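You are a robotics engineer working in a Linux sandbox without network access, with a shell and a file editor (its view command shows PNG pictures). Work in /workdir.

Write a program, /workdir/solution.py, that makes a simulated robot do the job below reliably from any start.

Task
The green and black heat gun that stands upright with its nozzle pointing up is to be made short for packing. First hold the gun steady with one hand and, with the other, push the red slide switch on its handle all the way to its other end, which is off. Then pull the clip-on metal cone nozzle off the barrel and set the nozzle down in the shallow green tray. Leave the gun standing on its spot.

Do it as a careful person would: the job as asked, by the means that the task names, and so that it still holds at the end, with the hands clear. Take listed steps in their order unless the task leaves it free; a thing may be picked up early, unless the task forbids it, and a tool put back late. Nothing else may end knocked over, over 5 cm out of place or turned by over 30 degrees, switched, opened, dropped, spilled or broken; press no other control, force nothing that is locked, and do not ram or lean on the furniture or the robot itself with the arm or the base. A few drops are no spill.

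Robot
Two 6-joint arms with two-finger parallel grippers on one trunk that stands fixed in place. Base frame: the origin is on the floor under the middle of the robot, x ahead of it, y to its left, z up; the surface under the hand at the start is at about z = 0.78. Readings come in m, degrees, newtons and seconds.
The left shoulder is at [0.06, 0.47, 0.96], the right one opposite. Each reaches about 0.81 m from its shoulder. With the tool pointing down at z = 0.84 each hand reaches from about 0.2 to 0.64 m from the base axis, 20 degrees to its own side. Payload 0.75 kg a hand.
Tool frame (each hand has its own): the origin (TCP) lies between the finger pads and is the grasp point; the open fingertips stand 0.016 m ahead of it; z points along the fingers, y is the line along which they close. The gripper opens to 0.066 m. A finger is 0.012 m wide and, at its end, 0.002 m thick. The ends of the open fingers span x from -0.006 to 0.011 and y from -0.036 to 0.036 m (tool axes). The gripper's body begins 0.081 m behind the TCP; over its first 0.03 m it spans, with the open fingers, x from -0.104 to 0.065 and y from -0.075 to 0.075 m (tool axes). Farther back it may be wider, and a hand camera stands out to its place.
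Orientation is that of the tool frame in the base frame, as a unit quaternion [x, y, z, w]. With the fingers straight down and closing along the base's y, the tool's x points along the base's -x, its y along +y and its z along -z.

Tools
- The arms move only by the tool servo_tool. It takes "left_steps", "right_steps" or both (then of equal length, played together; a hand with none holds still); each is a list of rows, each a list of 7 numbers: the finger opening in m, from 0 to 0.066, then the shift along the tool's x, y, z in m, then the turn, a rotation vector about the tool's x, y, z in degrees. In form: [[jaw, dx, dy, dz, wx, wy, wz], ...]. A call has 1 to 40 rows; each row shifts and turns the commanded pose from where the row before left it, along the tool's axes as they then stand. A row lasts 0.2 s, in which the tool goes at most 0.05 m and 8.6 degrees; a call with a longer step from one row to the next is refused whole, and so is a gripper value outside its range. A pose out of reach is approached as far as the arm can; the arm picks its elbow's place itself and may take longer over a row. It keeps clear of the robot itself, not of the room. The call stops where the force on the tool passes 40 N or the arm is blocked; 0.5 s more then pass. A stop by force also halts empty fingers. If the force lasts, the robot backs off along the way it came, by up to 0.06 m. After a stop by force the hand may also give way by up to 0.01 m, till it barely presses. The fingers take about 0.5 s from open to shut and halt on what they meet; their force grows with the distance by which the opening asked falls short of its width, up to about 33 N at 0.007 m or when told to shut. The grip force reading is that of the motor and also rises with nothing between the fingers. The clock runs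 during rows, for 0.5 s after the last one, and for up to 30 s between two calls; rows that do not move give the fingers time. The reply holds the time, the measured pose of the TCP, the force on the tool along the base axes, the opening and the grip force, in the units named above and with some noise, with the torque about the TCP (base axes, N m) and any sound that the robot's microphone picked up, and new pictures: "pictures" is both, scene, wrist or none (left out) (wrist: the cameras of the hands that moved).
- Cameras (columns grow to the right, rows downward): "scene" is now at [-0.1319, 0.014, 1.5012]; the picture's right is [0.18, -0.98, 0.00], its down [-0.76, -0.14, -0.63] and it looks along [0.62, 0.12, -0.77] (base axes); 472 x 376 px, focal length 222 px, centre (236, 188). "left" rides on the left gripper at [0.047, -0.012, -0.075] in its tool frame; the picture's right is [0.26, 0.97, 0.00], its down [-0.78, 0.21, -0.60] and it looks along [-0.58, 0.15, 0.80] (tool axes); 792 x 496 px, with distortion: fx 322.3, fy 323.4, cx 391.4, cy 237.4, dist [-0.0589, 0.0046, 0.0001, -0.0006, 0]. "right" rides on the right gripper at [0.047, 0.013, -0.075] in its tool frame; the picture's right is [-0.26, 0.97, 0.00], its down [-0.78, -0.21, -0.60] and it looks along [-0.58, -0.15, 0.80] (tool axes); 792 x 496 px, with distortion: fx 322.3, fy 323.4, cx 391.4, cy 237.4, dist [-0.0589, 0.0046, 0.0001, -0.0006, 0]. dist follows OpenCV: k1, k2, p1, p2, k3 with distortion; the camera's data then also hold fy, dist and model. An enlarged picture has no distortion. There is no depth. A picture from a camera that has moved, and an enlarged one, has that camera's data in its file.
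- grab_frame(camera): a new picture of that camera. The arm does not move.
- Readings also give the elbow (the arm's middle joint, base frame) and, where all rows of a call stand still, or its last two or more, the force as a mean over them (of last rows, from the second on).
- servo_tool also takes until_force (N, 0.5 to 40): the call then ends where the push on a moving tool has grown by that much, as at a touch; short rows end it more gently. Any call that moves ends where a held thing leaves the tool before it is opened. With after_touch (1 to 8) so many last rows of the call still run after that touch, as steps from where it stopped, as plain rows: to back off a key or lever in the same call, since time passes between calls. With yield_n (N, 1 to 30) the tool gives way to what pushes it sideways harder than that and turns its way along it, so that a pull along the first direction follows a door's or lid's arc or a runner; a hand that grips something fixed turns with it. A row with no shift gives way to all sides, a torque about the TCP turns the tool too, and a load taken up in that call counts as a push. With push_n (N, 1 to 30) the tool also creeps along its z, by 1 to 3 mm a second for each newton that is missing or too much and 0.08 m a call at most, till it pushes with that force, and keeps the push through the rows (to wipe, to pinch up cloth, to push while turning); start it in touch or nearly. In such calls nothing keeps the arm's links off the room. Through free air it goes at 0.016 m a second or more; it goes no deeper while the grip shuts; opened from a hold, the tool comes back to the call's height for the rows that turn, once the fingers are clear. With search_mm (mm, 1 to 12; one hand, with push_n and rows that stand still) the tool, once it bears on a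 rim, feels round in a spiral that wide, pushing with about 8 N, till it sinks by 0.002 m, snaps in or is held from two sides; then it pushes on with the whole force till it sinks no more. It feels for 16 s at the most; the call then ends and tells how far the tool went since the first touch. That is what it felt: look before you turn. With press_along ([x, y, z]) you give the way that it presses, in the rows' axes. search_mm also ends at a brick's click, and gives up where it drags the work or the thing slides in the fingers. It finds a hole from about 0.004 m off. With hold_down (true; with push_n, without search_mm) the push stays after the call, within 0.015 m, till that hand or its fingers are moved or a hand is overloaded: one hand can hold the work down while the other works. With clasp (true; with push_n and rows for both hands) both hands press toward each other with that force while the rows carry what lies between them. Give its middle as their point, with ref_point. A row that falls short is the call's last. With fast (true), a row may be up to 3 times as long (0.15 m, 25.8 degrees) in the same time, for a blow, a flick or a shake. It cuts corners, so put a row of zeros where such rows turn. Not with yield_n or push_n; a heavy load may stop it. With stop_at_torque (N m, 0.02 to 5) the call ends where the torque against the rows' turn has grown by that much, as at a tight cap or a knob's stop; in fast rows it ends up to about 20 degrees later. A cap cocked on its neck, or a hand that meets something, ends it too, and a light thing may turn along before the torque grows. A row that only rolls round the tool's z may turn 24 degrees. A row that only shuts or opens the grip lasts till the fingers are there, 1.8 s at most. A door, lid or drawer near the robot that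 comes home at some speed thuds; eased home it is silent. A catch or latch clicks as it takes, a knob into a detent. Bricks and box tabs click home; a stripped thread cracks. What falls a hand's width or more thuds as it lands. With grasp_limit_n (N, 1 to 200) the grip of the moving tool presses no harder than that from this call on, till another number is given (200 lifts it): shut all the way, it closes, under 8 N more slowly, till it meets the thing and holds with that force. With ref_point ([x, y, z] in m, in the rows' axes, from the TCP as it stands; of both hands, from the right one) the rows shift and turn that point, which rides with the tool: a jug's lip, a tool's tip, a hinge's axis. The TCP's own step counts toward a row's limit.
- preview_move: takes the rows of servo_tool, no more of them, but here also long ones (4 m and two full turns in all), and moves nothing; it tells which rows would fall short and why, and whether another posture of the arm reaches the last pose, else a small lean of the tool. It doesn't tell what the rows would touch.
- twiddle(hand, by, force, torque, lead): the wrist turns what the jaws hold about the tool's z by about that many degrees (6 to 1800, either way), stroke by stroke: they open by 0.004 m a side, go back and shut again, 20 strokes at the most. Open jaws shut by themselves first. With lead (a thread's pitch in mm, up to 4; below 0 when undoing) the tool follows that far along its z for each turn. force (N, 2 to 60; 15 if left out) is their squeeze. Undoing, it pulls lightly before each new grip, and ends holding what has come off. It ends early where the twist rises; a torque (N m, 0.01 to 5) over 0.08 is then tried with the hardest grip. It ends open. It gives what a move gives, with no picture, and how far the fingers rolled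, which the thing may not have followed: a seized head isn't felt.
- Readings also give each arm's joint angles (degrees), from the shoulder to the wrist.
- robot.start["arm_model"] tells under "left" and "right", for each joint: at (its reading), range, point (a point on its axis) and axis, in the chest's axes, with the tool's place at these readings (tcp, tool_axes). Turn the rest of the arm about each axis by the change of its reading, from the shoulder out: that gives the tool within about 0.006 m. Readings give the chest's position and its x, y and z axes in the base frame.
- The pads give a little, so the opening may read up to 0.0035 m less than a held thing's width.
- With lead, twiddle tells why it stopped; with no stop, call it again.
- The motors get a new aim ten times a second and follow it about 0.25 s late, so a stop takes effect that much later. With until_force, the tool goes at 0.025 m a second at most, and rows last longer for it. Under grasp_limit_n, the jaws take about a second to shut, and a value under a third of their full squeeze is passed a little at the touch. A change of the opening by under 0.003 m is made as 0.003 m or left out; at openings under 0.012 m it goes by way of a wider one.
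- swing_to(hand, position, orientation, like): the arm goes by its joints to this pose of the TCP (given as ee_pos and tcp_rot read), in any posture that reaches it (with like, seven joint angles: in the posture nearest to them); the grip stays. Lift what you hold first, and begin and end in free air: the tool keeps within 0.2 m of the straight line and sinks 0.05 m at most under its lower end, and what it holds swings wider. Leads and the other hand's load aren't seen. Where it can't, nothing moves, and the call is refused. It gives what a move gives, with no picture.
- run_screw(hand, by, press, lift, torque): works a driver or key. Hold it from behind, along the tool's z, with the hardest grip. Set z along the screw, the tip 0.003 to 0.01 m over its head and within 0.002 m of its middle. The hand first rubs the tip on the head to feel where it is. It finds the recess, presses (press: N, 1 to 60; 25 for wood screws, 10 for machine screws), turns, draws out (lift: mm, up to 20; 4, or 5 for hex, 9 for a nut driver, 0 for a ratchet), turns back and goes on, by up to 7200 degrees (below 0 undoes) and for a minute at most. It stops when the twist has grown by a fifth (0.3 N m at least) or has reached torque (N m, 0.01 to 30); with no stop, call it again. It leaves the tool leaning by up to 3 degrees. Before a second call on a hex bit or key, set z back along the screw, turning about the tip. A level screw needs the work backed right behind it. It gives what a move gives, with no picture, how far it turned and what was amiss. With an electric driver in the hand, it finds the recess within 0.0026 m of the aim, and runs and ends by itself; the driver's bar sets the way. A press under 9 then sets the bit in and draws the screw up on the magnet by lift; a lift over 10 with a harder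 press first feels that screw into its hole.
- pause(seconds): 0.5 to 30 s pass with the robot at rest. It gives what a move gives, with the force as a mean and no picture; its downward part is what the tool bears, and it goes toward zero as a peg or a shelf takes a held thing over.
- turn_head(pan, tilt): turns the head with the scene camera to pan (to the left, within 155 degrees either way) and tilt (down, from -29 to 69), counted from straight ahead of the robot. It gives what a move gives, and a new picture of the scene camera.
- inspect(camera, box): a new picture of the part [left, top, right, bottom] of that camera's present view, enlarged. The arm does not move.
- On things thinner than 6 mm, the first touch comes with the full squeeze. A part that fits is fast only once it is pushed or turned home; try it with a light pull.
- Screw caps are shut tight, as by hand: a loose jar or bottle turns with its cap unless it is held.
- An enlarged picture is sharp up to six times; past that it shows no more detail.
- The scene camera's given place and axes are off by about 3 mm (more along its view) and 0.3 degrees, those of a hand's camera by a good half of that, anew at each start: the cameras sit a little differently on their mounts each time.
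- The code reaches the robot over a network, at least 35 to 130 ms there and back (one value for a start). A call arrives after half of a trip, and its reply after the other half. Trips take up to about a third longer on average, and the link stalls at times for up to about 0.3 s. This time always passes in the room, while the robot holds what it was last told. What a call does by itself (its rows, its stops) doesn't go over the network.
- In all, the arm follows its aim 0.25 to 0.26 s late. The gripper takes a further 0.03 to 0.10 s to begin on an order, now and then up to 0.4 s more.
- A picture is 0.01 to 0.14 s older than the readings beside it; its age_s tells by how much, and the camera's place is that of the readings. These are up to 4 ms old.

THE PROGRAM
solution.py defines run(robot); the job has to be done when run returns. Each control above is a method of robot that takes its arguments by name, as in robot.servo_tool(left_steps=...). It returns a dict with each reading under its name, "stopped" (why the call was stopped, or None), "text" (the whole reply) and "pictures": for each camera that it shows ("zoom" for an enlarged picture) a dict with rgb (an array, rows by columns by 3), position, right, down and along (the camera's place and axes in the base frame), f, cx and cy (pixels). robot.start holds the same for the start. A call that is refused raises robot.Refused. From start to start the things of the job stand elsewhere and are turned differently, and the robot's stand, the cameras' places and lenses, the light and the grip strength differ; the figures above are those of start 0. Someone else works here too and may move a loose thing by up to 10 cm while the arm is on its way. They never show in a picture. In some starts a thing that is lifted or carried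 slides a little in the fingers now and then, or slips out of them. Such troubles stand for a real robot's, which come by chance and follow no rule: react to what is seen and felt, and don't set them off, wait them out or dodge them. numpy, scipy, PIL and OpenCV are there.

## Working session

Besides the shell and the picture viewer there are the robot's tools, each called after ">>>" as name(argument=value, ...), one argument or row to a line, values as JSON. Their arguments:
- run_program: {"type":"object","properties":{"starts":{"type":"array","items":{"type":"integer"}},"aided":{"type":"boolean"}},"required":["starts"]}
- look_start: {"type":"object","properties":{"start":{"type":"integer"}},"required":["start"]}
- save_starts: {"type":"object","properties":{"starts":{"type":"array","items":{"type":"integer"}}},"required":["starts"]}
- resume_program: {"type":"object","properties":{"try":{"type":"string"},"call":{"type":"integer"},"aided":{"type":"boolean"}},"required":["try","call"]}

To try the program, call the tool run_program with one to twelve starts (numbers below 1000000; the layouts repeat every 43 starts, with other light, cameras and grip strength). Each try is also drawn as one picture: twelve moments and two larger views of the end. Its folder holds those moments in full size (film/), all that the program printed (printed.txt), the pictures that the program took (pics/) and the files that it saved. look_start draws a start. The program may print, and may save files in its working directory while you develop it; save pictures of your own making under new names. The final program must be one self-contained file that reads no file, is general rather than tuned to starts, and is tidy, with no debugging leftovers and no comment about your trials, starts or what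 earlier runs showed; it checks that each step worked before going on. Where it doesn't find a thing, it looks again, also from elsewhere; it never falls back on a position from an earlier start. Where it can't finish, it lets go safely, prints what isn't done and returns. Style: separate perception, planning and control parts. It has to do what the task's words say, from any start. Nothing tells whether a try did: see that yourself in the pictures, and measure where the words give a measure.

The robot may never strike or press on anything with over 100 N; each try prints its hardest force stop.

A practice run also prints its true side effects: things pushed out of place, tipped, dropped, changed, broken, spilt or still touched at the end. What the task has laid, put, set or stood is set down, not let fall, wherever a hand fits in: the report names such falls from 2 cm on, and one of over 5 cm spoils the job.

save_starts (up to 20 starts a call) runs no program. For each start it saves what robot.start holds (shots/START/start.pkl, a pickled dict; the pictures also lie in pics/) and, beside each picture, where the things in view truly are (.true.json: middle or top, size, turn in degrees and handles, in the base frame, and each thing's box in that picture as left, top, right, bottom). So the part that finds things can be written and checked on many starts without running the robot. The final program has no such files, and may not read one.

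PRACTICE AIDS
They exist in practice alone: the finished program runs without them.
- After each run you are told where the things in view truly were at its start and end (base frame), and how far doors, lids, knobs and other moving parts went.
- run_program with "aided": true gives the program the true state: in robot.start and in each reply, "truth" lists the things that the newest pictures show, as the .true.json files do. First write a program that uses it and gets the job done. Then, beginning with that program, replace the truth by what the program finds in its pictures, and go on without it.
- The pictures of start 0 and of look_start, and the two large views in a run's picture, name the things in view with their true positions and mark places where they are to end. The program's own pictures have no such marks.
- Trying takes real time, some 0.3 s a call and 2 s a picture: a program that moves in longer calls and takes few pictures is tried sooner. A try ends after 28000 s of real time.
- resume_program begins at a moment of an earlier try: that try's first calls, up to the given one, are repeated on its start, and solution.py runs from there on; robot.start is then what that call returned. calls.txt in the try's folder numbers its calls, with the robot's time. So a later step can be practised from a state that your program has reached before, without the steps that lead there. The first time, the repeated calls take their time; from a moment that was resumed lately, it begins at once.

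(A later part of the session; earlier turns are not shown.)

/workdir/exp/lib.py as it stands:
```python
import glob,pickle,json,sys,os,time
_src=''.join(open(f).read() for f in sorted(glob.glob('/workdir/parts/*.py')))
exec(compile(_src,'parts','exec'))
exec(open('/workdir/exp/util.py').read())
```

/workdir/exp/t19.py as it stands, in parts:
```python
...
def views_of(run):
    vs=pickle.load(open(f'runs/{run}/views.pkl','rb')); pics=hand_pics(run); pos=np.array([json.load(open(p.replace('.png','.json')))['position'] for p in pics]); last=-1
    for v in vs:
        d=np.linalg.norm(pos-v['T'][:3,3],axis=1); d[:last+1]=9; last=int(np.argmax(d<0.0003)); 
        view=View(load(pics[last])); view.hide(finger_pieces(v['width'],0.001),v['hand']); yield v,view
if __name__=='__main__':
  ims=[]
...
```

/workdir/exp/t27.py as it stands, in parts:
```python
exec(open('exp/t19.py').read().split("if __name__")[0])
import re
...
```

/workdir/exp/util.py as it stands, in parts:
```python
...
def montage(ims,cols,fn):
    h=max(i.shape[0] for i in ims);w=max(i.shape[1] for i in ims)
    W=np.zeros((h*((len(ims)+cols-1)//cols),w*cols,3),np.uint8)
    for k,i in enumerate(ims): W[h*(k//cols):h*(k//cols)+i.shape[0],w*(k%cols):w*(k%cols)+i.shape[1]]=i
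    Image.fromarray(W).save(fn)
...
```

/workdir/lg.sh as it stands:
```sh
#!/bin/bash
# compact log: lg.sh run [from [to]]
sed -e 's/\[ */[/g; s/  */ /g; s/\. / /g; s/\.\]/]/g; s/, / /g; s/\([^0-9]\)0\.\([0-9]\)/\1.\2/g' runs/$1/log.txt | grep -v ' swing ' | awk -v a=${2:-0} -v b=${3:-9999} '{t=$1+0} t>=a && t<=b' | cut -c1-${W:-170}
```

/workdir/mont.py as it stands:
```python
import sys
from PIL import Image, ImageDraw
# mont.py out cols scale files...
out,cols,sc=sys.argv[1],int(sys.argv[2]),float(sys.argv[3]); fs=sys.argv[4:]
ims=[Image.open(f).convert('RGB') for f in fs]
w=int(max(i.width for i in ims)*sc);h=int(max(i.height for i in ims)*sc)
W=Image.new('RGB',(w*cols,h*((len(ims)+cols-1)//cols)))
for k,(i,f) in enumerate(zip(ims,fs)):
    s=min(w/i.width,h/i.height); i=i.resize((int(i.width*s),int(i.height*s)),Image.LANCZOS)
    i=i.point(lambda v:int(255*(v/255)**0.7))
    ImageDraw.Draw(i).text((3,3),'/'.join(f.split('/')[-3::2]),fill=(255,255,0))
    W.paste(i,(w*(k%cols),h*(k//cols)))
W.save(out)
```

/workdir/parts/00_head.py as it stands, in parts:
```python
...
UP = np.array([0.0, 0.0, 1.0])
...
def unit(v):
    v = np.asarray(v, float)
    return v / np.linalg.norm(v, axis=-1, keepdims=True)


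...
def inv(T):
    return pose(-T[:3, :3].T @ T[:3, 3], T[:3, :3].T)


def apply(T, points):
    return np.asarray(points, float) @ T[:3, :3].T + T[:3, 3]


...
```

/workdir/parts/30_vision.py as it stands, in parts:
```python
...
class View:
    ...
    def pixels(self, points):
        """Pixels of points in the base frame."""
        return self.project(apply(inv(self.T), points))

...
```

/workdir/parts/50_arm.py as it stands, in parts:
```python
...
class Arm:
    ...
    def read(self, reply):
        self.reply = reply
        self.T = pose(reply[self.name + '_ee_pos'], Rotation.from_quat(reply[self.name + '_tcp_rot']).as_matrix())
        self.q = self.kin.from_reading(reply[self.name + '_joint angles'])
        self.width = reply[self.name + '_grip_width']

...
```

>>> run_program(
  starts=[5,21,12],
  aided=true,
)

```text
start 5: the program ran to its end; ended at 334 s after 320 calls; force stops 0; side effects: none; picture: runs/025_start5/film.png
truly, at the start (base frame, m): standing heat gun middle [0.436, -0.087, 0.906], turned -167.0 degrees; standing heat gun switch middle [0.434, -0.076, 0.868], slid to 0.016 (shut 0.0, open 0.016); clip-on cone nozzle middle [0.451, -0.15, 1.046], turned -167.0 degrees; passed tray top [0.437, 0.3, 0.784], turned 6.0 degrees; passed tray middle [0.437, 0.3, 0.795], turned 6.0 degrees
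truly, at the end (base frame, m): standing heat gun middle [0.439, -0.084, 0.906], turned -167.0 degrees; standing heat gun switch middle [0.44, -0.088, 0.874], slid to 0.0 (shut 0.0, open 0.016); clip-on cone nozzle middle [0.493, 0.326, 0.814], turned -59.0 degrees; passed tray top [0.428, 0.298, 0.784], turned 7.0 degrees; parts tray middle [0.44, -0.55, 0.84], turned 89.0 degrees
truly, parts that move: standing heat gun switch slides from 0 (shut) to 16 (open) mm: 16 at the start, -0 to 16 on the way, 0 at the end
trouble: the nozzle's collar is not between the fingers
trouble: the nozzle's collar is not between the fingers
trouble: the right hand does not get to its grip

start 21: the program ran to its end; ended at 138 s after 138 calls; force stops 0; side effects: none; picture: runs/025_start21/film.png
truly, at the start (base frame, m): standing heat gun middle [0.402, -0.23, 0.906], turned 57.0 degrees; standing heat gun switch middle [0.411, -0.236, 0.868], slid to 0.016 (shut 0.0, open 0.016); clip-on cone nozzle middle [0.347, -0.195, 1.046], turned 57.0 degrees; passed tray top [0.395, 0.121, 0.784], turned 164.0 degrees
truly, at the end (base frame, m): standing heat gun middle [0.401, -0.231, 0.906], turned 56.0 degrees; standing heat gun switch middle [0.398, -0.229, 0.874], slid to 0.0 (shut 0.0, open 0.016); clip-on cone nozzle middle [0.342, 0.117, 0.814], turned 19.0 degrees; passed tray top [0.395, 0.121, 0.784], turned 164.0 degrees; parts tray middle [0.429, -0.55, 0.84], turned 89.0 degrees
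truly, parts that move: standing heat gun switch slides from 0 (shut) to 16 (open) mm: 16 at the start, -0 to 16 on the way, 0 at the end

start 12: the program ran to its end; ended at 325 s after 313 calls; force stops 0; side effects: none; picture: runs/025_start12/film.png
truly, at the start (base frame, m): standing heat gun middle [0.395, -0.225, 0.906], turned -176.0 degrees; standing heat gun switch middle [0.395, -0.214, 0.868], slid to 0.016 (shut 0.0, open 0.016); clip-on cone nozzle middle [0.4, -0.29, 1.046], turned -176.0 degrees; passed tray top [0.423, 0.177, 0.784], turned -83.0 degrees; parts tray middle [0.39, -0.611, 0.84], turned 89.0 degrees
truly, at the end (base frame, m): standing heat gun middle [0.395, -0.226, 0.906], turned -176.0 degrees; standing heat gun switch middle [0.396, -0.23, 0.874], slid to 0.0 (shut 0.0, open 0.016); clip-on cone nozzle middle [0.4, 0.149, 0.814], turned 157.0 degrees; passed tray top [0.423, 0.188, 0.784], turned -83.0 degrees; parts tray middle [0.39, -0.611, 0.84], turned 89.0 degrees
truly, parts that move: standing heat gun switch slides from 0 (shut) to 16 (open) mm: 16 at the start, -0 to 16 on the way, 0 at the end
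```

```bash
cd /workdir; cat > lg2.sh <<'E'
#!/bin/bash
# shorter log: no good hand-camera lines, no force lines
cd /workdir; ./lg.sh "$@" | grep -v ' ov [0-9]* [lr] .[4-9]' | grep -v ' force [0-9]*$' | grep -v 'clear_hands' | grep -v 'grip [a-z]* .066' | sed 's/servo_tool None//'
E
chmod +x lg2.sh; ./lg2.sh 025_start5 60
```

```text
 77.1 arrived call 84 g[.429 -.095 .906] y-164.0 t0 sw.0 n[.447 -.158 1.047] t0
 78.5 grip left .0 .045 26.8 g[.429 -.095 .906] y-164.0 t0 sw.0 n[.447 -.158 1.047] t0
 78.5 TROUBLE the nozzle's collar is not between the fingers g[.429 -.095 .906] y-164.0 t0 sw.0 n[.447 -.158 1.047] t0
 79.5 press left [0 0 0] z 1.0305 [-2 5 -2] .0448 g[.429 -.095 .906] y-164.0 t0 sw.0 n[.447 -.158 1.047] t0
 90.3 press right [0 0 0] z .9664 [7 1 -0] .0592 g[.428 -.094 .906] y-164.0 t0 sw.0 n[.446 -.156 1.047] t0
 96.8 survey call 95
 97.8 scene ov 32 .68 144 [.4526 -.1542] yaw 195.5 g[.428 -.094 .906] y-164.0 t0 sw.0 n[.446 -.156 1.046] t0
 97.8 pull_nozzle call 97
 97.8 approach right .2(az99 p12 r-0) q[17 31 97 85 76 -127]
117.1 arrived call 118 g[.429 -.093 .906] y-164.0 t0 sw.0 n[.447 -.155 1.046] t0
118.6 grip right .0 .0592 26.4 g[.43 -.093 .906] y-164.0 t0 sw.0 n[.449 -.155 1.047] t0
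119.9 press right [-0 -0 -16] z .9648 [2 4 22] .0592 g[.421 -.097 .907] y-162.0 t1 sw.0 n[.439 -.159 1.047] t1
119.9 scene ov 40 .65 128 [.4497 -.1557] yaw 197.9 g[.421 -.097 .907] y-162.0 t1 sw.0 n[.439 -.159 1.047] t1
119.9 approach left 3.7(az-43 p-0 r0) q[64 44 57 63 -23 -61]
137.4 arrived call 142 g[.42 -.097 .907] y-161.0 t1 sw.0 n[.438 -.159 1.047] t1
138.9 grip left .0 .05 26.4 g[.42 -.097 .907] y-161.0 t1 sw.0 n[.438 -.159 1.047] t1
138.9 TROUBLE the nozzle's collar is not between the fingers g[.42 -.097 .907] y-161.0 t1 sw.0 n[.438 -.159 1.047] t1
139.8 press left [0 0 0] z 1.0268 [6 -12 -0] .05 g[.42 -.097 .907] y-161.0 t1 sw.0 n[.438 -.159 1.047] t1
149.1 press right [0 0 0] z .9648 [10 -1 0] .0594 g[.42 -.097 .907] y-161.0 t1 sw.0 n[.438 -.159 1.047] t1
155.8 survey call 152
157.0 scene ov 48 .71 153 [.4492 -.1581] yaw 196.1 g[.424 -.098 .906] y-163.0 t0 sw.0 n[.442 -.16 1.046] t0
157.0 pull_nozzle call 154
157.0 approach right .2(az99 p12 r0) q[16 30 99 85 77 -128]
167.6 arrived call 165 g[.424 -.098 .906] y-163.0 t0 sw.0 n[.442 -.16 1.046] t0
169.1 grip right .0 .0578 25.5 g[.426 -.097 .906] y-163.0 t0 sw.0 n[.446 -.159 1.047] t0
170.4 press right [-0 -0 -16] z .9688 [-1 5 24] .0578 g[.419 -.1 .906] y-161.0 t1 sw.0 n[.438 -.162 1.047] t1
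170.4 scene ov 55 .72 143 [.4479 -.1589] yaw 198.5 g[.419 -.1 .906] y-161.0 t1 sw.0 n[.438 -.162 1.047] t1
170.4 approach left 4.8(az-73 p-0 r0) q[53 44 56 -64 -23 62]
189.8 arrived call 191 g[.418 -.1 .907] y-160.0 t1 sw.0 n[.437 -.162 1.047] t1
191.2 grip left .0 .0392 25.8 g[.417 -.1 .907] y-160.0 t1 sw.0 n[.436 -.162 1.047] t1
192.8 press left [0 0 10] z 1.0344 [0 2 -11] .039 g[.417 -.101 .907] y-160.0 t1 sw.0 n[.437 -.163 1.048] t0
194.2 press left [0 0 12] z 1.0348 [-1 2 -13] .039 g[.417 -.101 .907] y-160.0 t1 sw.0 n[.437 -.163 1.049] t0
195.5 press left [0 0 14] z 1.0360 [-2 4 -15] .039 g[.417 -.101 .907] y-160.0 t1 sw.0 n[.438 -.163 1.05] t1
196.9 press left [0 0 16] z 1.0366 [0 1 -17] .039 g[.417 -.101 .907] y-160.0 t1 sw.0 n[.438 -.163 1.051] t1
198.2 ! 197  pop
198.2 press left [0 0 18] z 1.0745 [2 -3 -9] .039 g[.416 -.101 .907] y-160.0 t1 sw.0 n[.437 -.16 1.089] t5
199.2 press left [0 0 0] z 1.0742 [-3 4 -3] .039 g[.416 -.101 .907] y-160.0 t1 sw.0 n[.437 -.16 1.089] t5
200.2 press right [-0 -0 -16] z .9690 [-0 7 26] .0578 g[.411 -.102 .907] y-158.0 t2 sw.0 n[.437 -.16 1.089] t5
204.4 lay_nozzle call 201
204.4 held ov 63 .72 94 tilt 5 [3.6 -1 3.6] z 1.0750 g[.41 -.103 .907] y-158.0 t2 sw.0 n[.409 -.066 1.089] t1
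204.4 laying 3.8 3.8(az28 p40 r0) q[35 31 118 -88 43 138] [.0493 .0257 .0208]
210.0 held ov 64 .79 99 tilt 39 [2.5 -.4 5.8] z .8785 g[.41 -.103 .907] y-158.0 t2 sw.0 n[.519 .337 .892] t37
226.2 touched True [.4958 .3326 .7973] .0388 g[.409 -.103 .907] y-158.0 t2 sw.0 n[.51 .335 .817] t12
226.2 held ov 65 .74 96 tilt 18 [4.2 -1.4 1.2] z .7973 g[.409 -.103 .907] y-158.0 t2 sw.0 n[.51 .335 .817] t12
227.8 held ov 66 .77 101 tilt 18 [3.6 -1.3 .7] z .7973 g[.409 -.103 .907] y-158.0 t2 sw.0 n[.509 .335 .818] t12
229.4 held ov 67 .73 96 tilt 17 [4 -1.2 .5] z .7975 g[.409 -.103 .907] y-158.0 t2 sw.0 n[.506 .333 .818] t11
230.9 held ov 68 .75 100 tilt 17 [3.9 -1.7 .3] z .7971 g[.409 -.103 .907] y-158.0 t2 sw.0 n[.503 .333 .818] t11
232.5 held ov 69 .78 100 tilt 17 [4.1 -1.4 .5] z .7971 g[.409 -.103 .907] y-158.0 t2 sw.0 n[.501 .332 .817] t11
234.1 held ov 70 .76 100 tilt 17 [4 -1.3 .4] z .7970 g[.409 -.103 .907] y-158.0 t2 sw.0 n[.498 .331 .817] t11
236.6 press left [0 0 0] z .7972 [-3 2 1] .0388 g[.409 -.103 .907] y-157.0 t2 sw.0 n[.495 .329 .818] t11
239.8 press left [0 0 0] z .7975 [-3 2 0] .0656 g[.409 -.103 .907] y-157.0 t2 sw.0 n[.493 .326 .814] t0
245.2 press right [0 0 0] z .9695 [-2 -1 -0] .0578 g[.409 -.103 .907] y-158.0 t2 sw.0 n[.493 .326 .814] t0
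252.0 survey call 244
253.1 scene ov 71 .71 155 [.4431 -.1666] yaw 196.5 g[.418 -.107 .906] y-163.0 t0 sw.0 n[.493 .326 .814] t0
253.1 find_nozzle call 246
253.1 nozzle ov 72 .62 75 [.5028 .3298 .8141] [.0001 0 1 ] g[.418 -.107 .906] y-163.0 t0 sw.0 n[.493 .326 .814] t0
253.1 return_gun call 248
253.1 survey call 248
256.1 scene ov 73 .69 149 [.4431 -.1666] yaw 196.5 g[.418 -.107 .906] y-163.0 t0 sw.0 n[.493 .326 .814] t0
256.1 shift_gun call 250
256.1 approach right .0(az38 p12 r0) q[38 12 132 0 -42 0]
275.0 ov 80 r .37 80 4 [2.3 2.3 12.5] [1.9 -2.9 1.3] F [-0 -3 -13] 
275.0 TROUBLE the right hand does not get to its grip g[.418 -.107 .906] y-163.0 t0 sw.0 n[.493 .326 .814] t0
276.1 press right [0 0 0] z .9529 [4 0 -2] .066 g[.418 -.107 .906] y-163.0 t0 sw.0 n[.493 .326 .814] t0
283.2 survey call 273
284.3 scene ov 81 .70 152 [.4431 -.1667] yaw 196.5 g[.418 -.107 .906] y-163.0 t0 sw.0 n[.493 .326 .814] t0
284.3 return_gun call 275
284.3 survey call 275
286.7 scene ov 82 .71 153 [.4432 -.1666] yaw 196.5 g[.418 -.107 .906] y-163.0 t0 sw.0 n[.493 .326 .814] t0
286.7 shift_gun call 277
286.7 approach right .2(az8 p12 r180) q[55 18 123 61 -54 146]
305.8 arrived call 296 g[.418 -.107 .906] y-163.0 t0 sw.0 n[.493 .326 .814] t0
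307.3 grip right .0 .0588 26.1 g[.417 -.106 .906] y-163.0 t0 sw.0 n[.493 .326 .814] t0
308.4 press right [0 0 0] z .9496 [1 -1 -6] .0588 g[.417 -.106 .906] y-163.0 t0 sw.0 n[.493 .326 .814] t0
308.4 scene ov 90 .67 100 [.4431 -.1652] yaw 196.6 g[.417 -.106 .906] y-163.0 t0 sw.0 n[.493 .326 .814] t0
321.1 touched True [.456 -.1656 .9495] .0586 g[.437 -.085 .907] y-167.0 t1 sw.0 n[.493 .326 .814] t0
322.1 press right [0 0 0] z .9496 [-4 -3 0] .0586 g[.437 -.085 .907] y-167.0 t1 sw.0 n[.493 .326 .814] t0
332.3 survey call 317
333.3 scene ov 91 .72 154 [.4611 -.1454] yaw 192.8 g[.439 -.084 .906] y-167.0 t0 sw.0 n[.493 .326 .814] t0
333.3 end cpu 26 g[.439 -.084 .906] y-167.0 t0 sw.0 n[.493 .326 .814] t0
```

```bash
cd /workdir; ./lg.sh 025_start5 68 139 | grep ' ov ' | cut -c1-90; python3 mont.py m1.png 3 0.66 runs/025_start5/ov0{31,47,62,63,65,80}.jpg
```

```text
 68.9 ov 28 l .58 92 1 [-.2 -.4 -.7] [-.4 -.3 -.1] F [-13 19 1] 
 71.1 ov 29 l .60 116 1 [-2.8 3.2 -3.1] [.8 -1.3 .3] F [9 -16 -5] 
 73.1 ov 30 l .64 117 1 [-.6 1.4 -.4] [-.5 -1 -.2] F [14 -20 -6] 
 77.1 ov 31 l .58 103 1 [.1 -.3 -.4] [.8 -.1 -.1] F [-11 16 2] 
 97.8 scene ov 32 .68 144 [.4526 -.1542] yaw 195.5 g[.428 -.094 .906] y-164.0 t0 sw.0 n[.4
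102.8 ov 33 r .61 80 3 [4.7 -13.1 5.8] [2.3 -4 -1.5] F [4 -1 6] 
104.3 ov 34 r .46 67 1 [-0 2.3 2.3] [-.5 .4 -0 ] F [5 -1 4] 
105.8 ov 35 r .44 75 1 [-.8 -.8 -1.4] [.3 .4 -0 ] F [-16 -4 2] 
110.0 ov 36 r .54 98 1 [.1 -.2 -1.9] [1 1 .1] F [-0 -0 -9] 
113.2 ov 37 r .58 109 1 [-.3 -.9 -1.2] [-.3 0 -.4] F [2 -1 6] 
117.1 ov 38 r .57 109 1 [.1 .3 .8] [.1 .1 0 ] F [-2 -0 -8] 
118.6 ov 39 r .53 112 1 [1.9 .5 .4] [-.1 .2 .2] F [3 2 -3] 
119.9 scene ov 40 .65 128 [.4497 -.1557] yaw 197.9 g[.421 -.097 .907] y-162.0 t1 sw.0 n[.4
125.8 ov 41 l .41 41 3 [2.3 6.9 -5.2] [-1.9 2.1 .6] F [3 -2 6] 
127.5 ov 42 l .70 86 4 [-13.9 2.9 5.8] [3.1 -2.8 -1.1] F [-8 16 2] 
129.8 ov 43 l .68 94 1 [-.2 .2 .6] [.3 .2 .1] F [-0 2 -8] 
131.0 ov 44 l .69 107 1 [.3 -.9 -.3] [-.2 -.2 .2] F [-10 19 1] 
135.2 ov 45 l .54 98 1 [-1.6 -0 -1.8] [.6 -0 .5] F [9 -19 -6] 
136.3 ov 46 l .55 100 1 [-1 .6 -.7] [0 .5 .2] F [-4 10 -1] 
137.4 ov 47 l .62 110 1 [1.4 -1 1.4] [-.3 -.1 .3] F [11 -22 -4] 
```

View /workdir/m1.png

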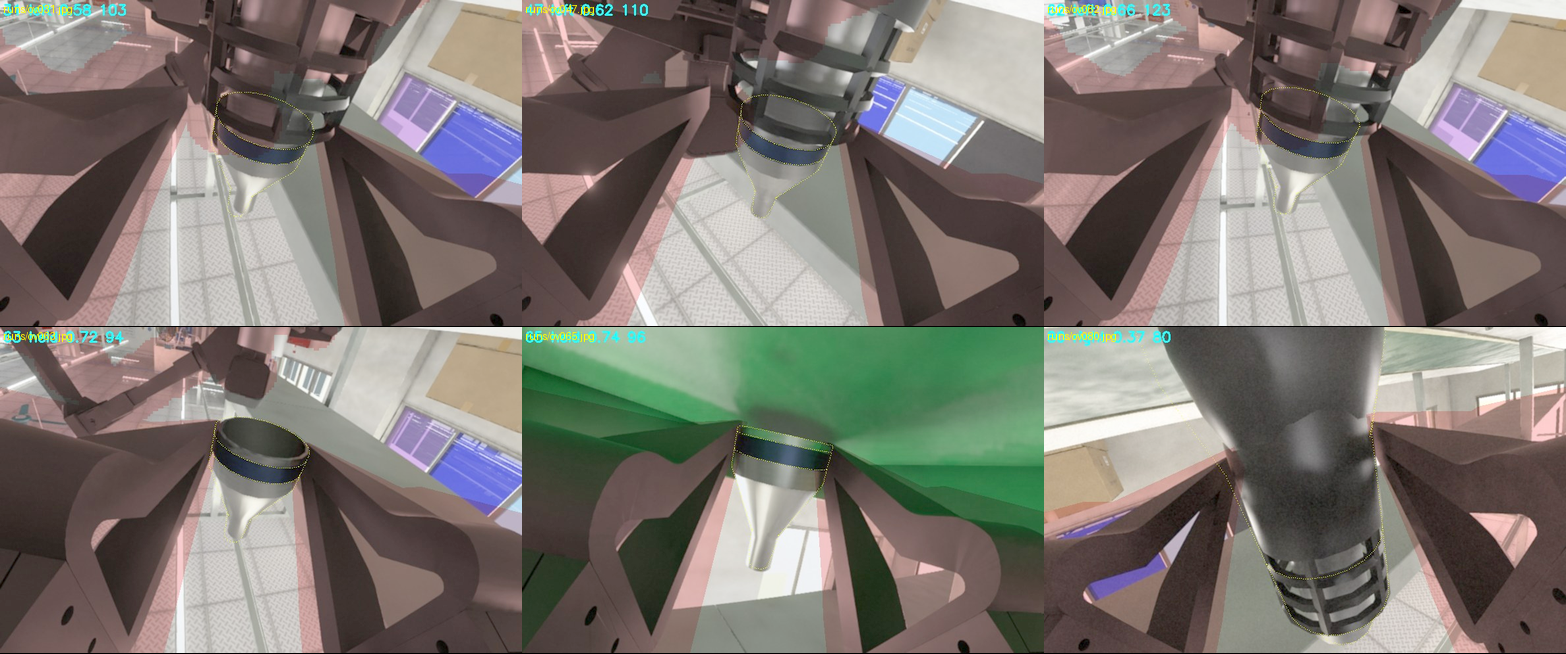

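```bash
cd /workdir; cat > /tmp/t.py <<'E'
exec(open('exp/t19.py').read().split("if __name__")[0])
ims=[]
for run,ns in (('025_start5',(27,28,42,44)),('025_start21',range(100))):
  for v,view in views_of(run):
    if v['n'] in ns and abs(apply(inv(v['prior']),v['hand'][:3,3])[2]-0.28)<0.06 and v['width']>0.05 and len(ims)<6:
        # rectify onto the plane through the axis facing the camera
        G=v['place']; eye=apply(inv(G),view.T[:3,3]); t=unit(eye*[1,1,0]); s=np.cross(UP,t)
        ys=np.arange(-0.04,0.04,0.0002); zs=np.arange(0.275,0.195,-0.0002)
        P=ys[None,:,None]*s+zs[:,None,None]*UP
        im=cv2.remap(view.rgb,np.float32(view.pixels(apply(G,P))),None,cv2.INTER_LINEAR); im=(255*(np.clip(im,0,255)/255)**0.6).astype(np.uint8)
        for z in (0.22,0.23,0.24,0.25): im[int((0.275-z)/0.0002),::5]=(255,255,0)
        for y in (-0.027,0.027): im[::5,int((y+0.04)/0.0002)]=(255,255,0)
        cv2.putText(im,'%d eye r%.2f z%.3f'%(v['n'],np.hypot(*eye[:2]),eye[2]),(2,16),0,0.6,(0,255,255),1); ims.append(im)
montage(ims,3,'m1.png')
E
python3 /tmp/t.py
```

```text
(no output)
```

View /workdir/m1.png

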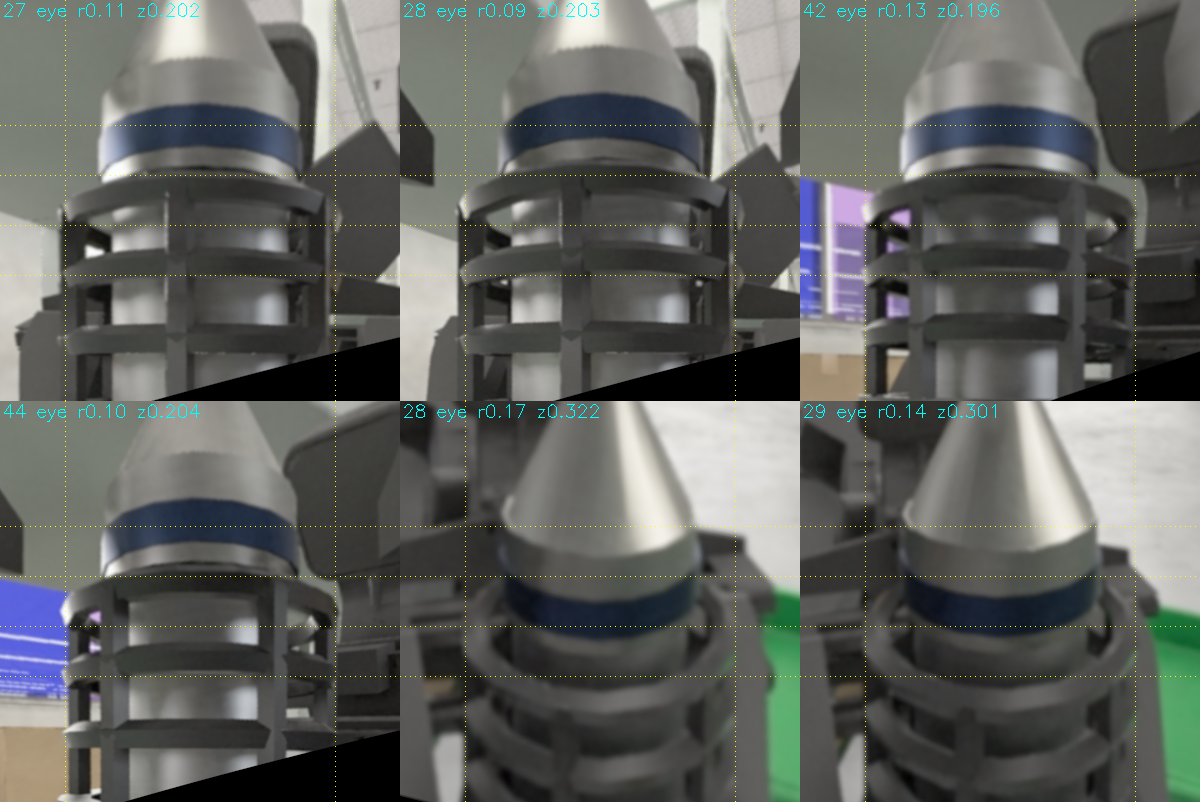

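```bash
cd /workdir; ./lg2.sh 025_start21 | grep -v 'press [a-z]* \[0 0 [12]' | cut -c1-150; echo; ./lg2.sh 025_start12 | grep -v 'press [a-z]* \[0 0 [12]' | cut -c1-150
```

```text
 2.6 survey call 2
 3.7 scene ov 1 .65 133 [.3452 -.193 ] yaw 57.5 g[.402 -.23 .906] y57.0 t0 sw.016 n[.347 -.195 1.046] t0
 3.7 switch_off call 4
 3.7 approach left .8(az-67 p-0 r0) q[67 50 71 0 -30 0]
 26.7 arrived call 26 g[.402 -.23 .906] y57.0 t0 sw.016 n[.347 -.195 1.046] t0
 28.2 grip left .0 .0576 32.8 g[.401 -.231 .906] y57.0 t0 sw.016 n[.346 -.195 1.047] t0
 29.4 press left [-0 -0 -16] z .9495 [-2 4 18] .0576 g[.401 -.231 .906] y57.0 t0 sw.016 n[.346 -.195 1.046] t0
 29.4 scene ov 10 .60 89 [.3452 -.1942] yaw 57.1 g[.401 -.231 .906] y57.0 t0 sw.016 n[.346 -.195 1.046] t0
 29.4 approach right .1(az132 p55 r40) q[19 28 92 33 78 -85]
 34.8 grip right .0 .0 25.7 g[.401 -.231 .906] y57.0 t0 sw.016 n[.346 -.195 1.046] t0
 42.8 arrived call 44 g[.401 -.231 .906] y57.0 t0 sw.016 n[.346 -.195 1.046] t0
 44.1 switch seen None g[.401 -.231 .906] y57.0 t0 sw.016 n[.346 -.195 1.046] t0
 49.4 ! 53  click
 50.6 switch seen None g[.401 -.231 .906] y57.0 t0 sw.008 n[.346 -.195 1.046] t0
 51.9 switch seen None g[.401 -.231 .906] y57.0 t0 sw.0074 n[.346 -.195 1.046] t0
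 54.5 ! 61  click
 55.8 switch seen None g[.401 -.231 .906] y57.0 t0 sw-.0 n[.346 -.195 1.047] t0
 57.1 switch seen None g[.401 -.231 .906] y57.0 t0 sw-.0 n[.346 -.196 1.047] t0
 57.1 pushed .0159
 62.1 switch seen .015 g[.401 -.231 .906] y57.0 t0 sw.0 n[.346 -.196 1.046] t0
 62.1 pull_nozzle call 70
 62.1 approach right .1(az104 p40 r-0) q[21 -2 102 51 78 -93]
 81.8 arrived call 91 g[.401 -.231 .906] y57.0 t0 sw.0 n[.346 -.196 1.046] t0
 83.3 grip right .0 .0396 33.2 g[.401 -.231 .906] y57.0 t0 sw.0 n[.346 -.196 1.047] t0
 87.4 ! 95  pop
 88.3 press right [0 0 0] z 1.0436 [2 1 -0] .0396 g[.404 -.23 .907] y57.0 t1 sw.0 n[.352 -.194 1.061] t5
 89.3 press left [-0 -0 -16] z .9504 [4 -7 15] .0572 g[.403 -.231 .907] y57.0 t1 sw.0 n[.352 -.194 1.061] t5
 93.4 lay_nozzle call 99
 93.4 held ov 33 .72 113 tilt 4 [5 .8 4.4] z 1.0698 g[.401 -.231 .906] y57.0 t0 sw.0 n[.372 -.292 1.086] t1
 93.4 laying inf None
 95.2 press left [0 0 0] z .9494 [-4 6 -4] .0572 g[.402 -.231 .906] y57.0 t0 sw.0 n[.373 -.292 1.086] t1
104.4 laying 2.0 2.0(az65 p55 r-0) q[65 51 65 0 28 0] [.049 .0236 .022 ]
108.6 held ov 34 .73 114 tilt 14 [5.7 .1 5.3] z .8873 g[.401 -.231 .906] y56.0 t0 sw.0 n[.347 .125 .902] t10
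124.4 touched True [.3414 .1218 .8006] .0396 g[.401 -.231 .906] y56.0 t0 sw.0 n[.343 .122 .816] t6
124.4 held ov 35 .74 117 tilt 10 [5.7 .4 4.5] z .8006 g[.401 -.231 .906] y56.0 t0 sw.0 n[.343 .122 .816] t6
125.8 press right [0 0 0] z .8008 [-2 -5 0] .0396 g[.401 -.231 .906] y56.0 t0 sw.0 n[.344 .122 .816] t6
128.7 press right [0 0 0] z .8011 [-2 -4 -0] .0659 g[.401 -.231 .906] y56.0 t0 sw.0 n[.342 .117 .814] t0
134.0 survey call 132
135.0 scene ov 36 .63 99 [.3449 -.193 ] yaw 56.4 g[.401 -.231 .906] y56.0 t0 sw.0 n[.342 .117 .814] t0
135.0 find_nozzle call 134
135.0 nozzle ov 37 .67 74 [.3422 .1219 .814 ] [.0005 -.0021 1 ] g[.401 -.231 .906] y56.0 t0 sw.0 n[.342 .117 .814] t0
135.0 return_gun call 136
135.0 survey call 136
137.9 scene ov 38 .63 98 [.3448 -.1929] yaw 56.4 g[.401 -.231 .906] y56.0 t0 sw.0 n[.342 .117 .814] t0
137.9 end cpu 12 g[.401 -.231 .906] y56.0 t0 sw.0 n[.342 .117 .814] t0

 2.0 survey call 2
 3.2 scene ov 1 .71 193 [.3898 -.2883] yaw 183.5 g[.395 -.225 .906] y-176.0 t0 sw.016 n[.4 -.29 1.046] t0
 3.2 switch_off call 4
 3.2 shift_gun call 4
 3.2 approach right .1(az14 p12 r0) q[43 -1 152 37 -53 -17]
 27.4 arrived call 24 g[.395 -.225 .906] y-176.0 t0 sw.016 n[.4 -.29 1.046] t0
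 29.0 grip right .0 .0591 30.9 g[.396 -.226 .906] y-176.0 t0 sw.016 n[.4 -.291 1.046] t0
 30.3 press right [0 0 0] z .9637 [2 3 2] .0591 g[.396 -.226 .906] y-176.0 t0 sw.016 n[.4 -.291 1.046] t0
 30.3 scene ov 9 .69 144 [.3902 -.2893] yaw 183.4 g[.396 -.226 .906] y-176.0 t0 sw.016 n[.4 -.291 1.046] t0
 46.8 touched True [.3463 -.1868 .9628] .0591 g[.347 -.123 .906] y-176.0 t0 sw.016 n[.352 -.188 1.047] t0
 47.8 press right [0 0 0] z .9630 [1 -2 -1] .0591 g[.347 -.124 .906] y-176.0 t0 sw.016 n[.352 -.188 1.046] t0
 57.6 survey call 46
 58.7 scene ov 10 .75 190 [.3412 -.192 ] yaw 185.1 g[.344 -.128 .906] y-174.0 t0 sw.016 n[.351 -.193 1.046] t0
 58.7 approach right .2(az105 p12 r0) q[16 18 122 83 80 -139]
 72.0 arrived call 60 g[.344 -.128 .906] y-174.0 t0 sw.016 n[.351 -.193 1.046] t0
 73.6 grip right .0 .0591 30.4 g[.344 -.129 .906] y-174.0 t0 sw.016 n[.351 -.193 1.046] t0
 74.7 press right [-0 -0 -16] z .9522 [1 6 24] .0591 g[.337 -.131 .907] y-172.0 t1 sw.016 n[.345 -.196 1.047] t0
 74.7 scene ov 17 .71 161 [.3368 -.1943] yaw 187.1 g[.337 -.131 .907] y-172.0 t1 sw.016 n[.345 -.196 1.047] t0
 74.7 approach left .1(az-38 p35 r40) q[75 41 78 -71 32 51]
 81.1 grip left .0 .0 24.2 g[.337 -.131 .907] y-172.0 t1 sw.016 n[.345 -.197 1.047] t1
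 96.4 arrived call 87 g[.336 -.132 .907] y-172.0 t1 sw.016 n[.344 -.197 1.047] t0
103.1 pushed .0268
107.3 switch seen .0055 g[.336 -.132 .907] y-172.0 t1 sw.0105 n[.345 -.197 1.047] t1
126.7 ! 122  click
129.3 pushed .0257
133.4 switch seen .0075 g[.335 -.133 .906] y-172.0 t0 sw.0082 n[.345 -.197 1.047] t0
143.3 switch seen None g[.335 -.133 .906] y-172.0 t0 sw.0076 n[.345 -.197 1.047] t0
145.9 ! 145  click
147.3 switch seen None g[.335 -.133 .906] y-172.0 t0 sw-.0 n[.345 -.198 1.046] t0
148.6 switch seen None g[.335 -.134 .906] y-172.0 t0 sw-.0 n[.345 -.198 1.046] t0
148.6 pushed .0159
152.7 switch seen .017 g[.335 -.134 .906] y-172.0 t0 sw.0 n[.345 -.198 1.046] t0
152.7 pull_nozzle call 153
152.7 approach left 2.2(az-82 p-0 r0) q[62 40 64 -57 -25 54]
172.4 arrived call 175 g[.335 -.134 .906] y-172.0 t0 sw-.0 n[.345 -.198 1.046] t0
174.0 grip left .0 .0361 31.1 g[.336 -.137 .909] y-172.0 t2 sw.0 n[.346 -.206 1.047] t2
175.4 ! 177 servo_tool stopped in row 3 (left hand): the held thing left the tool; the commanded pose is now the measured one None
176.4 press left [0 0 0] z 1.0108 [1 1 -8] .0 g[.338 -.142 .913] y-172.0 t4 sw.0 n[.35 -.215 1.048] t4
177.4 press right [-0 -0 -16] z .9503 [-2 3 -0] .0585 g[.334 -.145 .91] y-170.0 t3 sw.0 n[.346 -.215 1.048] t3
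178.3 press left [0 0 0] z 1.0122 [2 -3 -8] .0 g[.334 -.145 .91] y-170.0 t2 sw.0 n[.346 -.215 1.048] t3
181.3 pull_nozzle call 181
181.3 approach left 2.2(az-82 p-0 r0) q[62 40 64 -57 -25 54]
203.7 arrived call 207 g[.333 -.146 .909] y-170.0 t2 sw.0 n[.345 -.215 1.047] t2
205.2 grip left .0 .0389 30.8 g[.332 -.147 .908] y-170.0 t1 sw.0 n[.344 -.214 1.047] t1
215.8 ! 216  pop
215.8 press right [-0 -0 -18] z .9490 [-2 4 2] .0585 g[.328 -.156 .907] y-168.0 t0 sw.0 n[.344 -.216 1.067] t4
218.3 press left [0 0 0] z 1.0908 [-1 0 -2] .0386 g[.328 -.157 .907] y-168.0 t0 sw.0 n[.344 -.209 1.112] t5
219.2 press right [-0 -0 -16] z .9485 [-3 5 -0] .0582 g[.323 -.168 .906] y-166.0 t0 sw.0 n[.344 -.209 1.113] t5
223.5 lay_nozzle call 221
223.5 held ov 64 .74 92 tilt 8 [-1.6 -.8 7.4] z 1.0895 g[.323 -.169 .906] y-166.0 t0 sw.0 n[.329 -.117 1.108] t7
223.5 laying 4.0 4.0(az-106 p40 r0) q[27 38 101 68 54 -129] [-.0441 .0217 .0208]
233.1 held ov 65 .68 84 tilt 43 [.1 -.2 7.8] z .8802 g[.323 -.17 .906] y-166.0 t0 sw.0 n[.389 .104 .879] t45
243.1 touched True [.4007 .1287 .8195] .0386 g[.323 -.17 .906] y-166.0 t0 sw.0 n[.388 .106 .82] t43
243.1 held ov 66 .65 81 tilt 42 [-1.8 -.1 8.2] z .8195 g[.323 -.17 .906] y-166.0 t0 sw.0 n[.388 .106 .82] t43
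244.7 held ov 67 .71 87 tilt 36 [-2 .1 7 ] z .8182 g[.323 -.17 .906] y-166.0 t0 sw.0 n[.389 .111 .82] t38
246.3 held ov 68 .77 96 tilt 33 [-2.6 .4 7 ] z .8168 g[.323 -.171 .906] y-166.0 t0 sw.0 n[.389 .117 .82] t34
247.9 held ov 69 .76 96 tilt 30 [-2.7 .1 6.3] z .8159 g[.323 -.171 .906] y-166.0 t0 sw.0 n[.389 .121 .82] t32
249.5 held ov 70 .78 99 tilt 27 [-2.7 .1 6 ] z .8149 g[.323 -.171 .906] y-166.0 t0 sw.0 n[.389 .126 .82] t29
251.1 held ov 71 .83 106 tilt 25 [-2.8 .4 5.1] z .8140 g[.323 -.171 .906] y-166.0 t0 sw.0 n[.389 .129 .82] t26
253.7 press left [0 0 0] z .8116 [-1 1 -1] .0386 g[.323 -.171 .906] y-166.0 t0 sw.0 n[.39 .137 .819] t20
256.1 press left [0 0 0] z .8113 [-6 3 1] .0655 g[.323 -.171 .906] y-166.0 t0 sw.0 n[.4 .149 .814] t0
261.8 press right [0 0 0] z .9578 [-1 1 -16] .0582 g[.334 -.172 .915] y-168.0 t1 sw.0 n[.4 .149 .814] t0
269.6 survey call 260
270.7 scene ov 72 .75 166 [.3427 -.2408] yaw 197.2 g[.332 -.181 .906] y-162.0 t0 sw.0 n[.4 .149 .814] t0
270.7 find_nozzle call 262
270.7 nozzle ov 73 .65 73 [.3912 .1477 .8139] [-.0009 -.0013 1 ] g[.332 -.181 .906] y-162.0 t0 sw.0 n[.4 .149 .814] t0
270.7 return_gun call 264
270.7 survey call 264
273.8 scene ov 74 .76 167 [.3427 -.2409] yaw 197.2 g[.332 -.181 .906] y-162.0 t0 sw.0 n[.4 .149 .814] t0
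273.8 shift_gun call 266
273.8 approach right .1(az54 p12 r-0) q[24 -3 155 -38 -54 17]
296.7 arrived call 288 g[.332 -.181 .906] y-162.0 t0 sw.0 n[.4 .149 .814] t0
298.2 grip right .0 .0594 31.2 g[.334 -.181 .906] y-162.0 t0 sw.0 n[.4 .149 .814] t0
299.3 press right [0 0 0] z .9600 [-2 2 0] .0594 g[.333 -.181 .906] y-162.0 t0 sw.0 n[.4 .149 .814] t0
299.3 scene ov 82 .73 138 [.3439 -.242 ] yaw 197.1 g[.333 -.181 .906] y-162.0 t0 sw.0 n[.4 .149 .814] t0
313.5 touched True [.3941 -.2864 .9625] .0588 g[.395 -.226 .906] y-176.0 t0 sw.0 n[.4 .149 .814] t0
314.4 press right [0 0 0] z .9627 [-7 -1 -1] .0588 g[.395 -.226 .906] y-176.0 t0 sw.0 n[.4 .149 .814] t0
323.5 survey call 308
324.5 scene ov 83 .74 169 [.3893 -.2896] yaw 183.1 g[.395 -.226 .906] y-176.0 t0 sw.0 n[.4 .149 .814] t0
324.5 end cpu 23 g[.395 -.226 .906] y-176.0 t0 sw.0 n[.4 .149 .814] t0
```

```bash
cd /workdir; ./lg.sh 025_start12 81 206 | grep ' ov ' | cut -c1-130
```

```text
 82.3 ov 18 l .66 97 3 [14.7 5.2 4.3] [-.3 .1 5.2] F [0 -1 6] 
 84.3 ov 19 l .69 92 1 [-.6 -2.1 1 ] [-.2 .2 .1] F [-3 14 2] 
 88.7 ov 20 l .71 84 1 [.6 -.3 .1] [-.3 .7 -.4] F [4 -18 -6] 
 91.0 ov 21 l .78 87 1 [-.2 -.5 .2] [-.1 .2 -.2] F [-5 14 4] 
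 95.3 ov 22 l .75 84 1 [-.3 -.6 .1] [-0 .2 -0 ] F [-1 -1 -7] 
 96.4 ov 23 l .80 90 1 [-.2 .4 -.1] [-.2 .1 -.3] F [-1 -1 -7] 
 97.7 ov 24 l .70 81 1 [-.4 -.2 -.3] [0 -.1 .1] F [-5 18 3] g[.336 -.132 .907] y-172.0 t1 sw.0158 n[.345 -.197 1.047] t1
 99.1 ov 25 l .72 79 1 [-.5 -.2 .4] [-.1 0 -0 ] F [-4 19 4] g[.336 -.132 .907] y-172.0 t1 sw.011 n[.345 -.197 1.047] t1
100.4 ov 26 l .70 89 1 [-.4 .9 -.9] [-.2 .2 -0 ] F [-4 18 3] g[.336 -.132 .907] y-172.0 t1 sw.011 n[.345 -.197 1.047] t1
101.7 ov 27 l .70 99 1 [-.3 -.4 .2] [.3 .4 .1] F [-4 18 3] g[.336 -.132 .907] y-172.0 t1 sw.0107 n[.345 -.197 1.047] t1
103.1 ov 28 l .54 80 1 [-.4 -0 -.3] [-.1 .7 -0 ] F [-5 19 3] g[.336 -.132 .907] y-172.0 t1 sw.0105 n[.345 -.197 1.047] t1
107.3 ov 29 l .74 101 1 [2.4 -.5 -1.3] [1.1 -.8 .5] F [3 -12 -7] 
112.6 ov 30 l .76 91 1 [-.2 -1.1 1.2] [-.6 .4 -.3] F [3 -17 -6] 
117.2 ov 31 l .72 81 1 [.1 -.5 .3] [-.3 .5 -.4] F [-1 -2 -7] 
121.4 ov 32 l .75 81 1 [-.5 -.2 .2] [-.1 -0 0 ] F [5 -19 -7] 
122.7 ov 33 l .70 81 1 [-.5 .3 -.4] [-0 .1 .1] F [-0 5 -4] g[.335 -.132 .907] y-172.0 t0 sw.0103 n[.344 -.197 1.047] t0
124.0 ov 34 l .71 87 1 [-.1 -.5 -0 ] [.2 .1 0 ] F [-4 18 3] g[.335 -.132 .907] y-172.0 t0 sw.01 n[.344 -.197 1.047] t0
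125.4 ov 35 l .70 89 1 [-.5 -.1 -0 ] [-0 .3 .1] F [-4 17 3] g[.335 -.132 .907] y-172.0 t0 sw.0092 n[.344 -.197 1.047] t0
126.7 ov 36 l .66 89 1 [-.4 .1 -.1] [.1 .1 0 ] F [-5 21 3] g[.335 -.132 .906] y-172.0 t0 sw.008 n[.344 -.197 1.047] t0
128.0 ov 37 l .55 81 1 [-.5 -.4 -.2] [-.4 .2 -0 ] F [-5 19 4] g[.335 -.133 .906] y-172.0 t0 sw.0078 n[.345 -.197 1.047] t0
129.3 ov 38 l .55 80 1 [-.7 .2 -.2] [-0 .2 0 ] F [-5 19 4] g[.335 -.133 .906] y-172.0 t0 sw.0077 n[.345 -.197 1.047] t0
133.4 ov 39 l .67 90 1 [3.1 -.3 -2.1] [.8 -1 .2] F [4 -17 -5] 
137.8 ov 40 l .79 95 1 [-1.2 -1.2 1.7] [-.4 .1 -.1] F [0 -1 3] 
139.3 ov 41 l .69 82 1 [-.6 -.2 .1] [-.1 -0 -.2] F [-5 15 4] 
140.7 ov 42 l .71 81 1 [-.4 .3 .2] [-.2 0 -0 ] F [-5 17 4] 
142.0 ov 43 l .71 84 1 [-.7 .4 -.2] [-.3 -.1 0 ] F [-6 16 4] g[.335 -.133 .906] y-172.0 t0 sw.008 n[.345 -.197 1.047] t0
143.3 ov 44 l .69 82 1 [-0 .6 -.2] [-.3 .1 -.3] F [-5 22 2] g[.335 -.133 .906] y-172.0 t0 sw.0076 n[.345 -.197 1.047] t0
144.6 ov 45 l .63 78 1 [-.2 .1 -.3] [-.2 -.1 -.1] F [4 -17 -8] g[.335 -.133 .906] y-172.0 t0 sw.0054 n[.345 -.197 1.047] t0
145.9 ov 46 l .75 99 1 [-.2 -.2 .1] [.1 .3 .2] F [0 1 -9] g[.335 -.133 .906] y-172.0 t0 sw-.0 n[.345 -.197 1.046] t0
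147.3 ov 47 l .68 90 1 [.2 .2 -.2] [-.1 0 -.1] F [-6 24 1] g[.335 -.133 .906] y-172.0 t0 sw-.0 n[.345 -.198 1.046] t0
148.6 ov 48 l .67 88 1 [-.2 -.9 0 ] [.1 .2 .1] F [-1 10 -7] g[.335 -.134 .906] y-172.0 t0 sw-.0 n[.345 -.198 1.046] t0
152.7 ov 49 l .67 93 1 [1.9 -.1 -1.5] [.9 -.7 .4] F [4 -16 -5] 
158.0 ov 50 l .46 54 3 [13.7 25.9 -26.9] [.6 2.6 1.7] F [1 -2 5] 
159.8 ov 51 l .46 65 4 [-3 21.6 -11.8] [-2.4 -.4 -.5] F [-8 12 3] 
161.2 ov 52 l .48 64 1 [2.2 -4.7 3.9] [1.3 .4 0 ] F [-8 11 5] 
162.7 ov 53 l .43 61 4 [2.3 -10.8 6.8] [1.7 2.7 -.7] F [-8 14 3] 
167.3 ov 54 l .49 84 1 [-.2 -2.6 1.4] [1.3 -.1 -0 ] F [8 -13 -7] 
171.3 ov 55 l .45 78 1 [1.1 -3.8 3.7] [-.6 -.9 -0 ] F [1 -1 5] 
172.4 ov 56 l .47 82 1 [.2 -1.6 2 ] [1.5 -0 -.1] F [-9 16 3] 
184.8 ov 57 l .50 56 3 [12.5 17.5 -27.4] [-.5 2.7 1.9] F [-6 12 3] 
186.8 ov 58 l .54 63 1 [1.7 1.6 4.7] [.7 -.2 0 ] F [-8 13 5] 
188.3 ov 59 l .48 66 1 [-0 -1.8 1.8] [2 1 -.1] F [-8 14 3] 
192.7 ov 60 l .59 74 4 [6 -19.6 18.3] [3.8 1.5 .3] F [10 -15 -5] 
197.5 ov 61 l .49 89 1 [-1.6 .2 1.8] [1 .5 -.4] F [10 -21 -6] 
199.6 ov 62 l .56 99 1 [.6 -1.7 2.4] [-.4 0 -.2] F [3 -4 -7] 
203.7 ov 63 l .54 95 1 [.5 -1.3 1.2] [-.8 -.3 -0 ] F [7 -14 -5] 
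```

```bash
cd /workdir; python3 mont.py m1.png 3 0.66 runs/025_start12/ov0{23,25,26,28,50,51,56,60,63}.jpg
```

```text
(no output)
```

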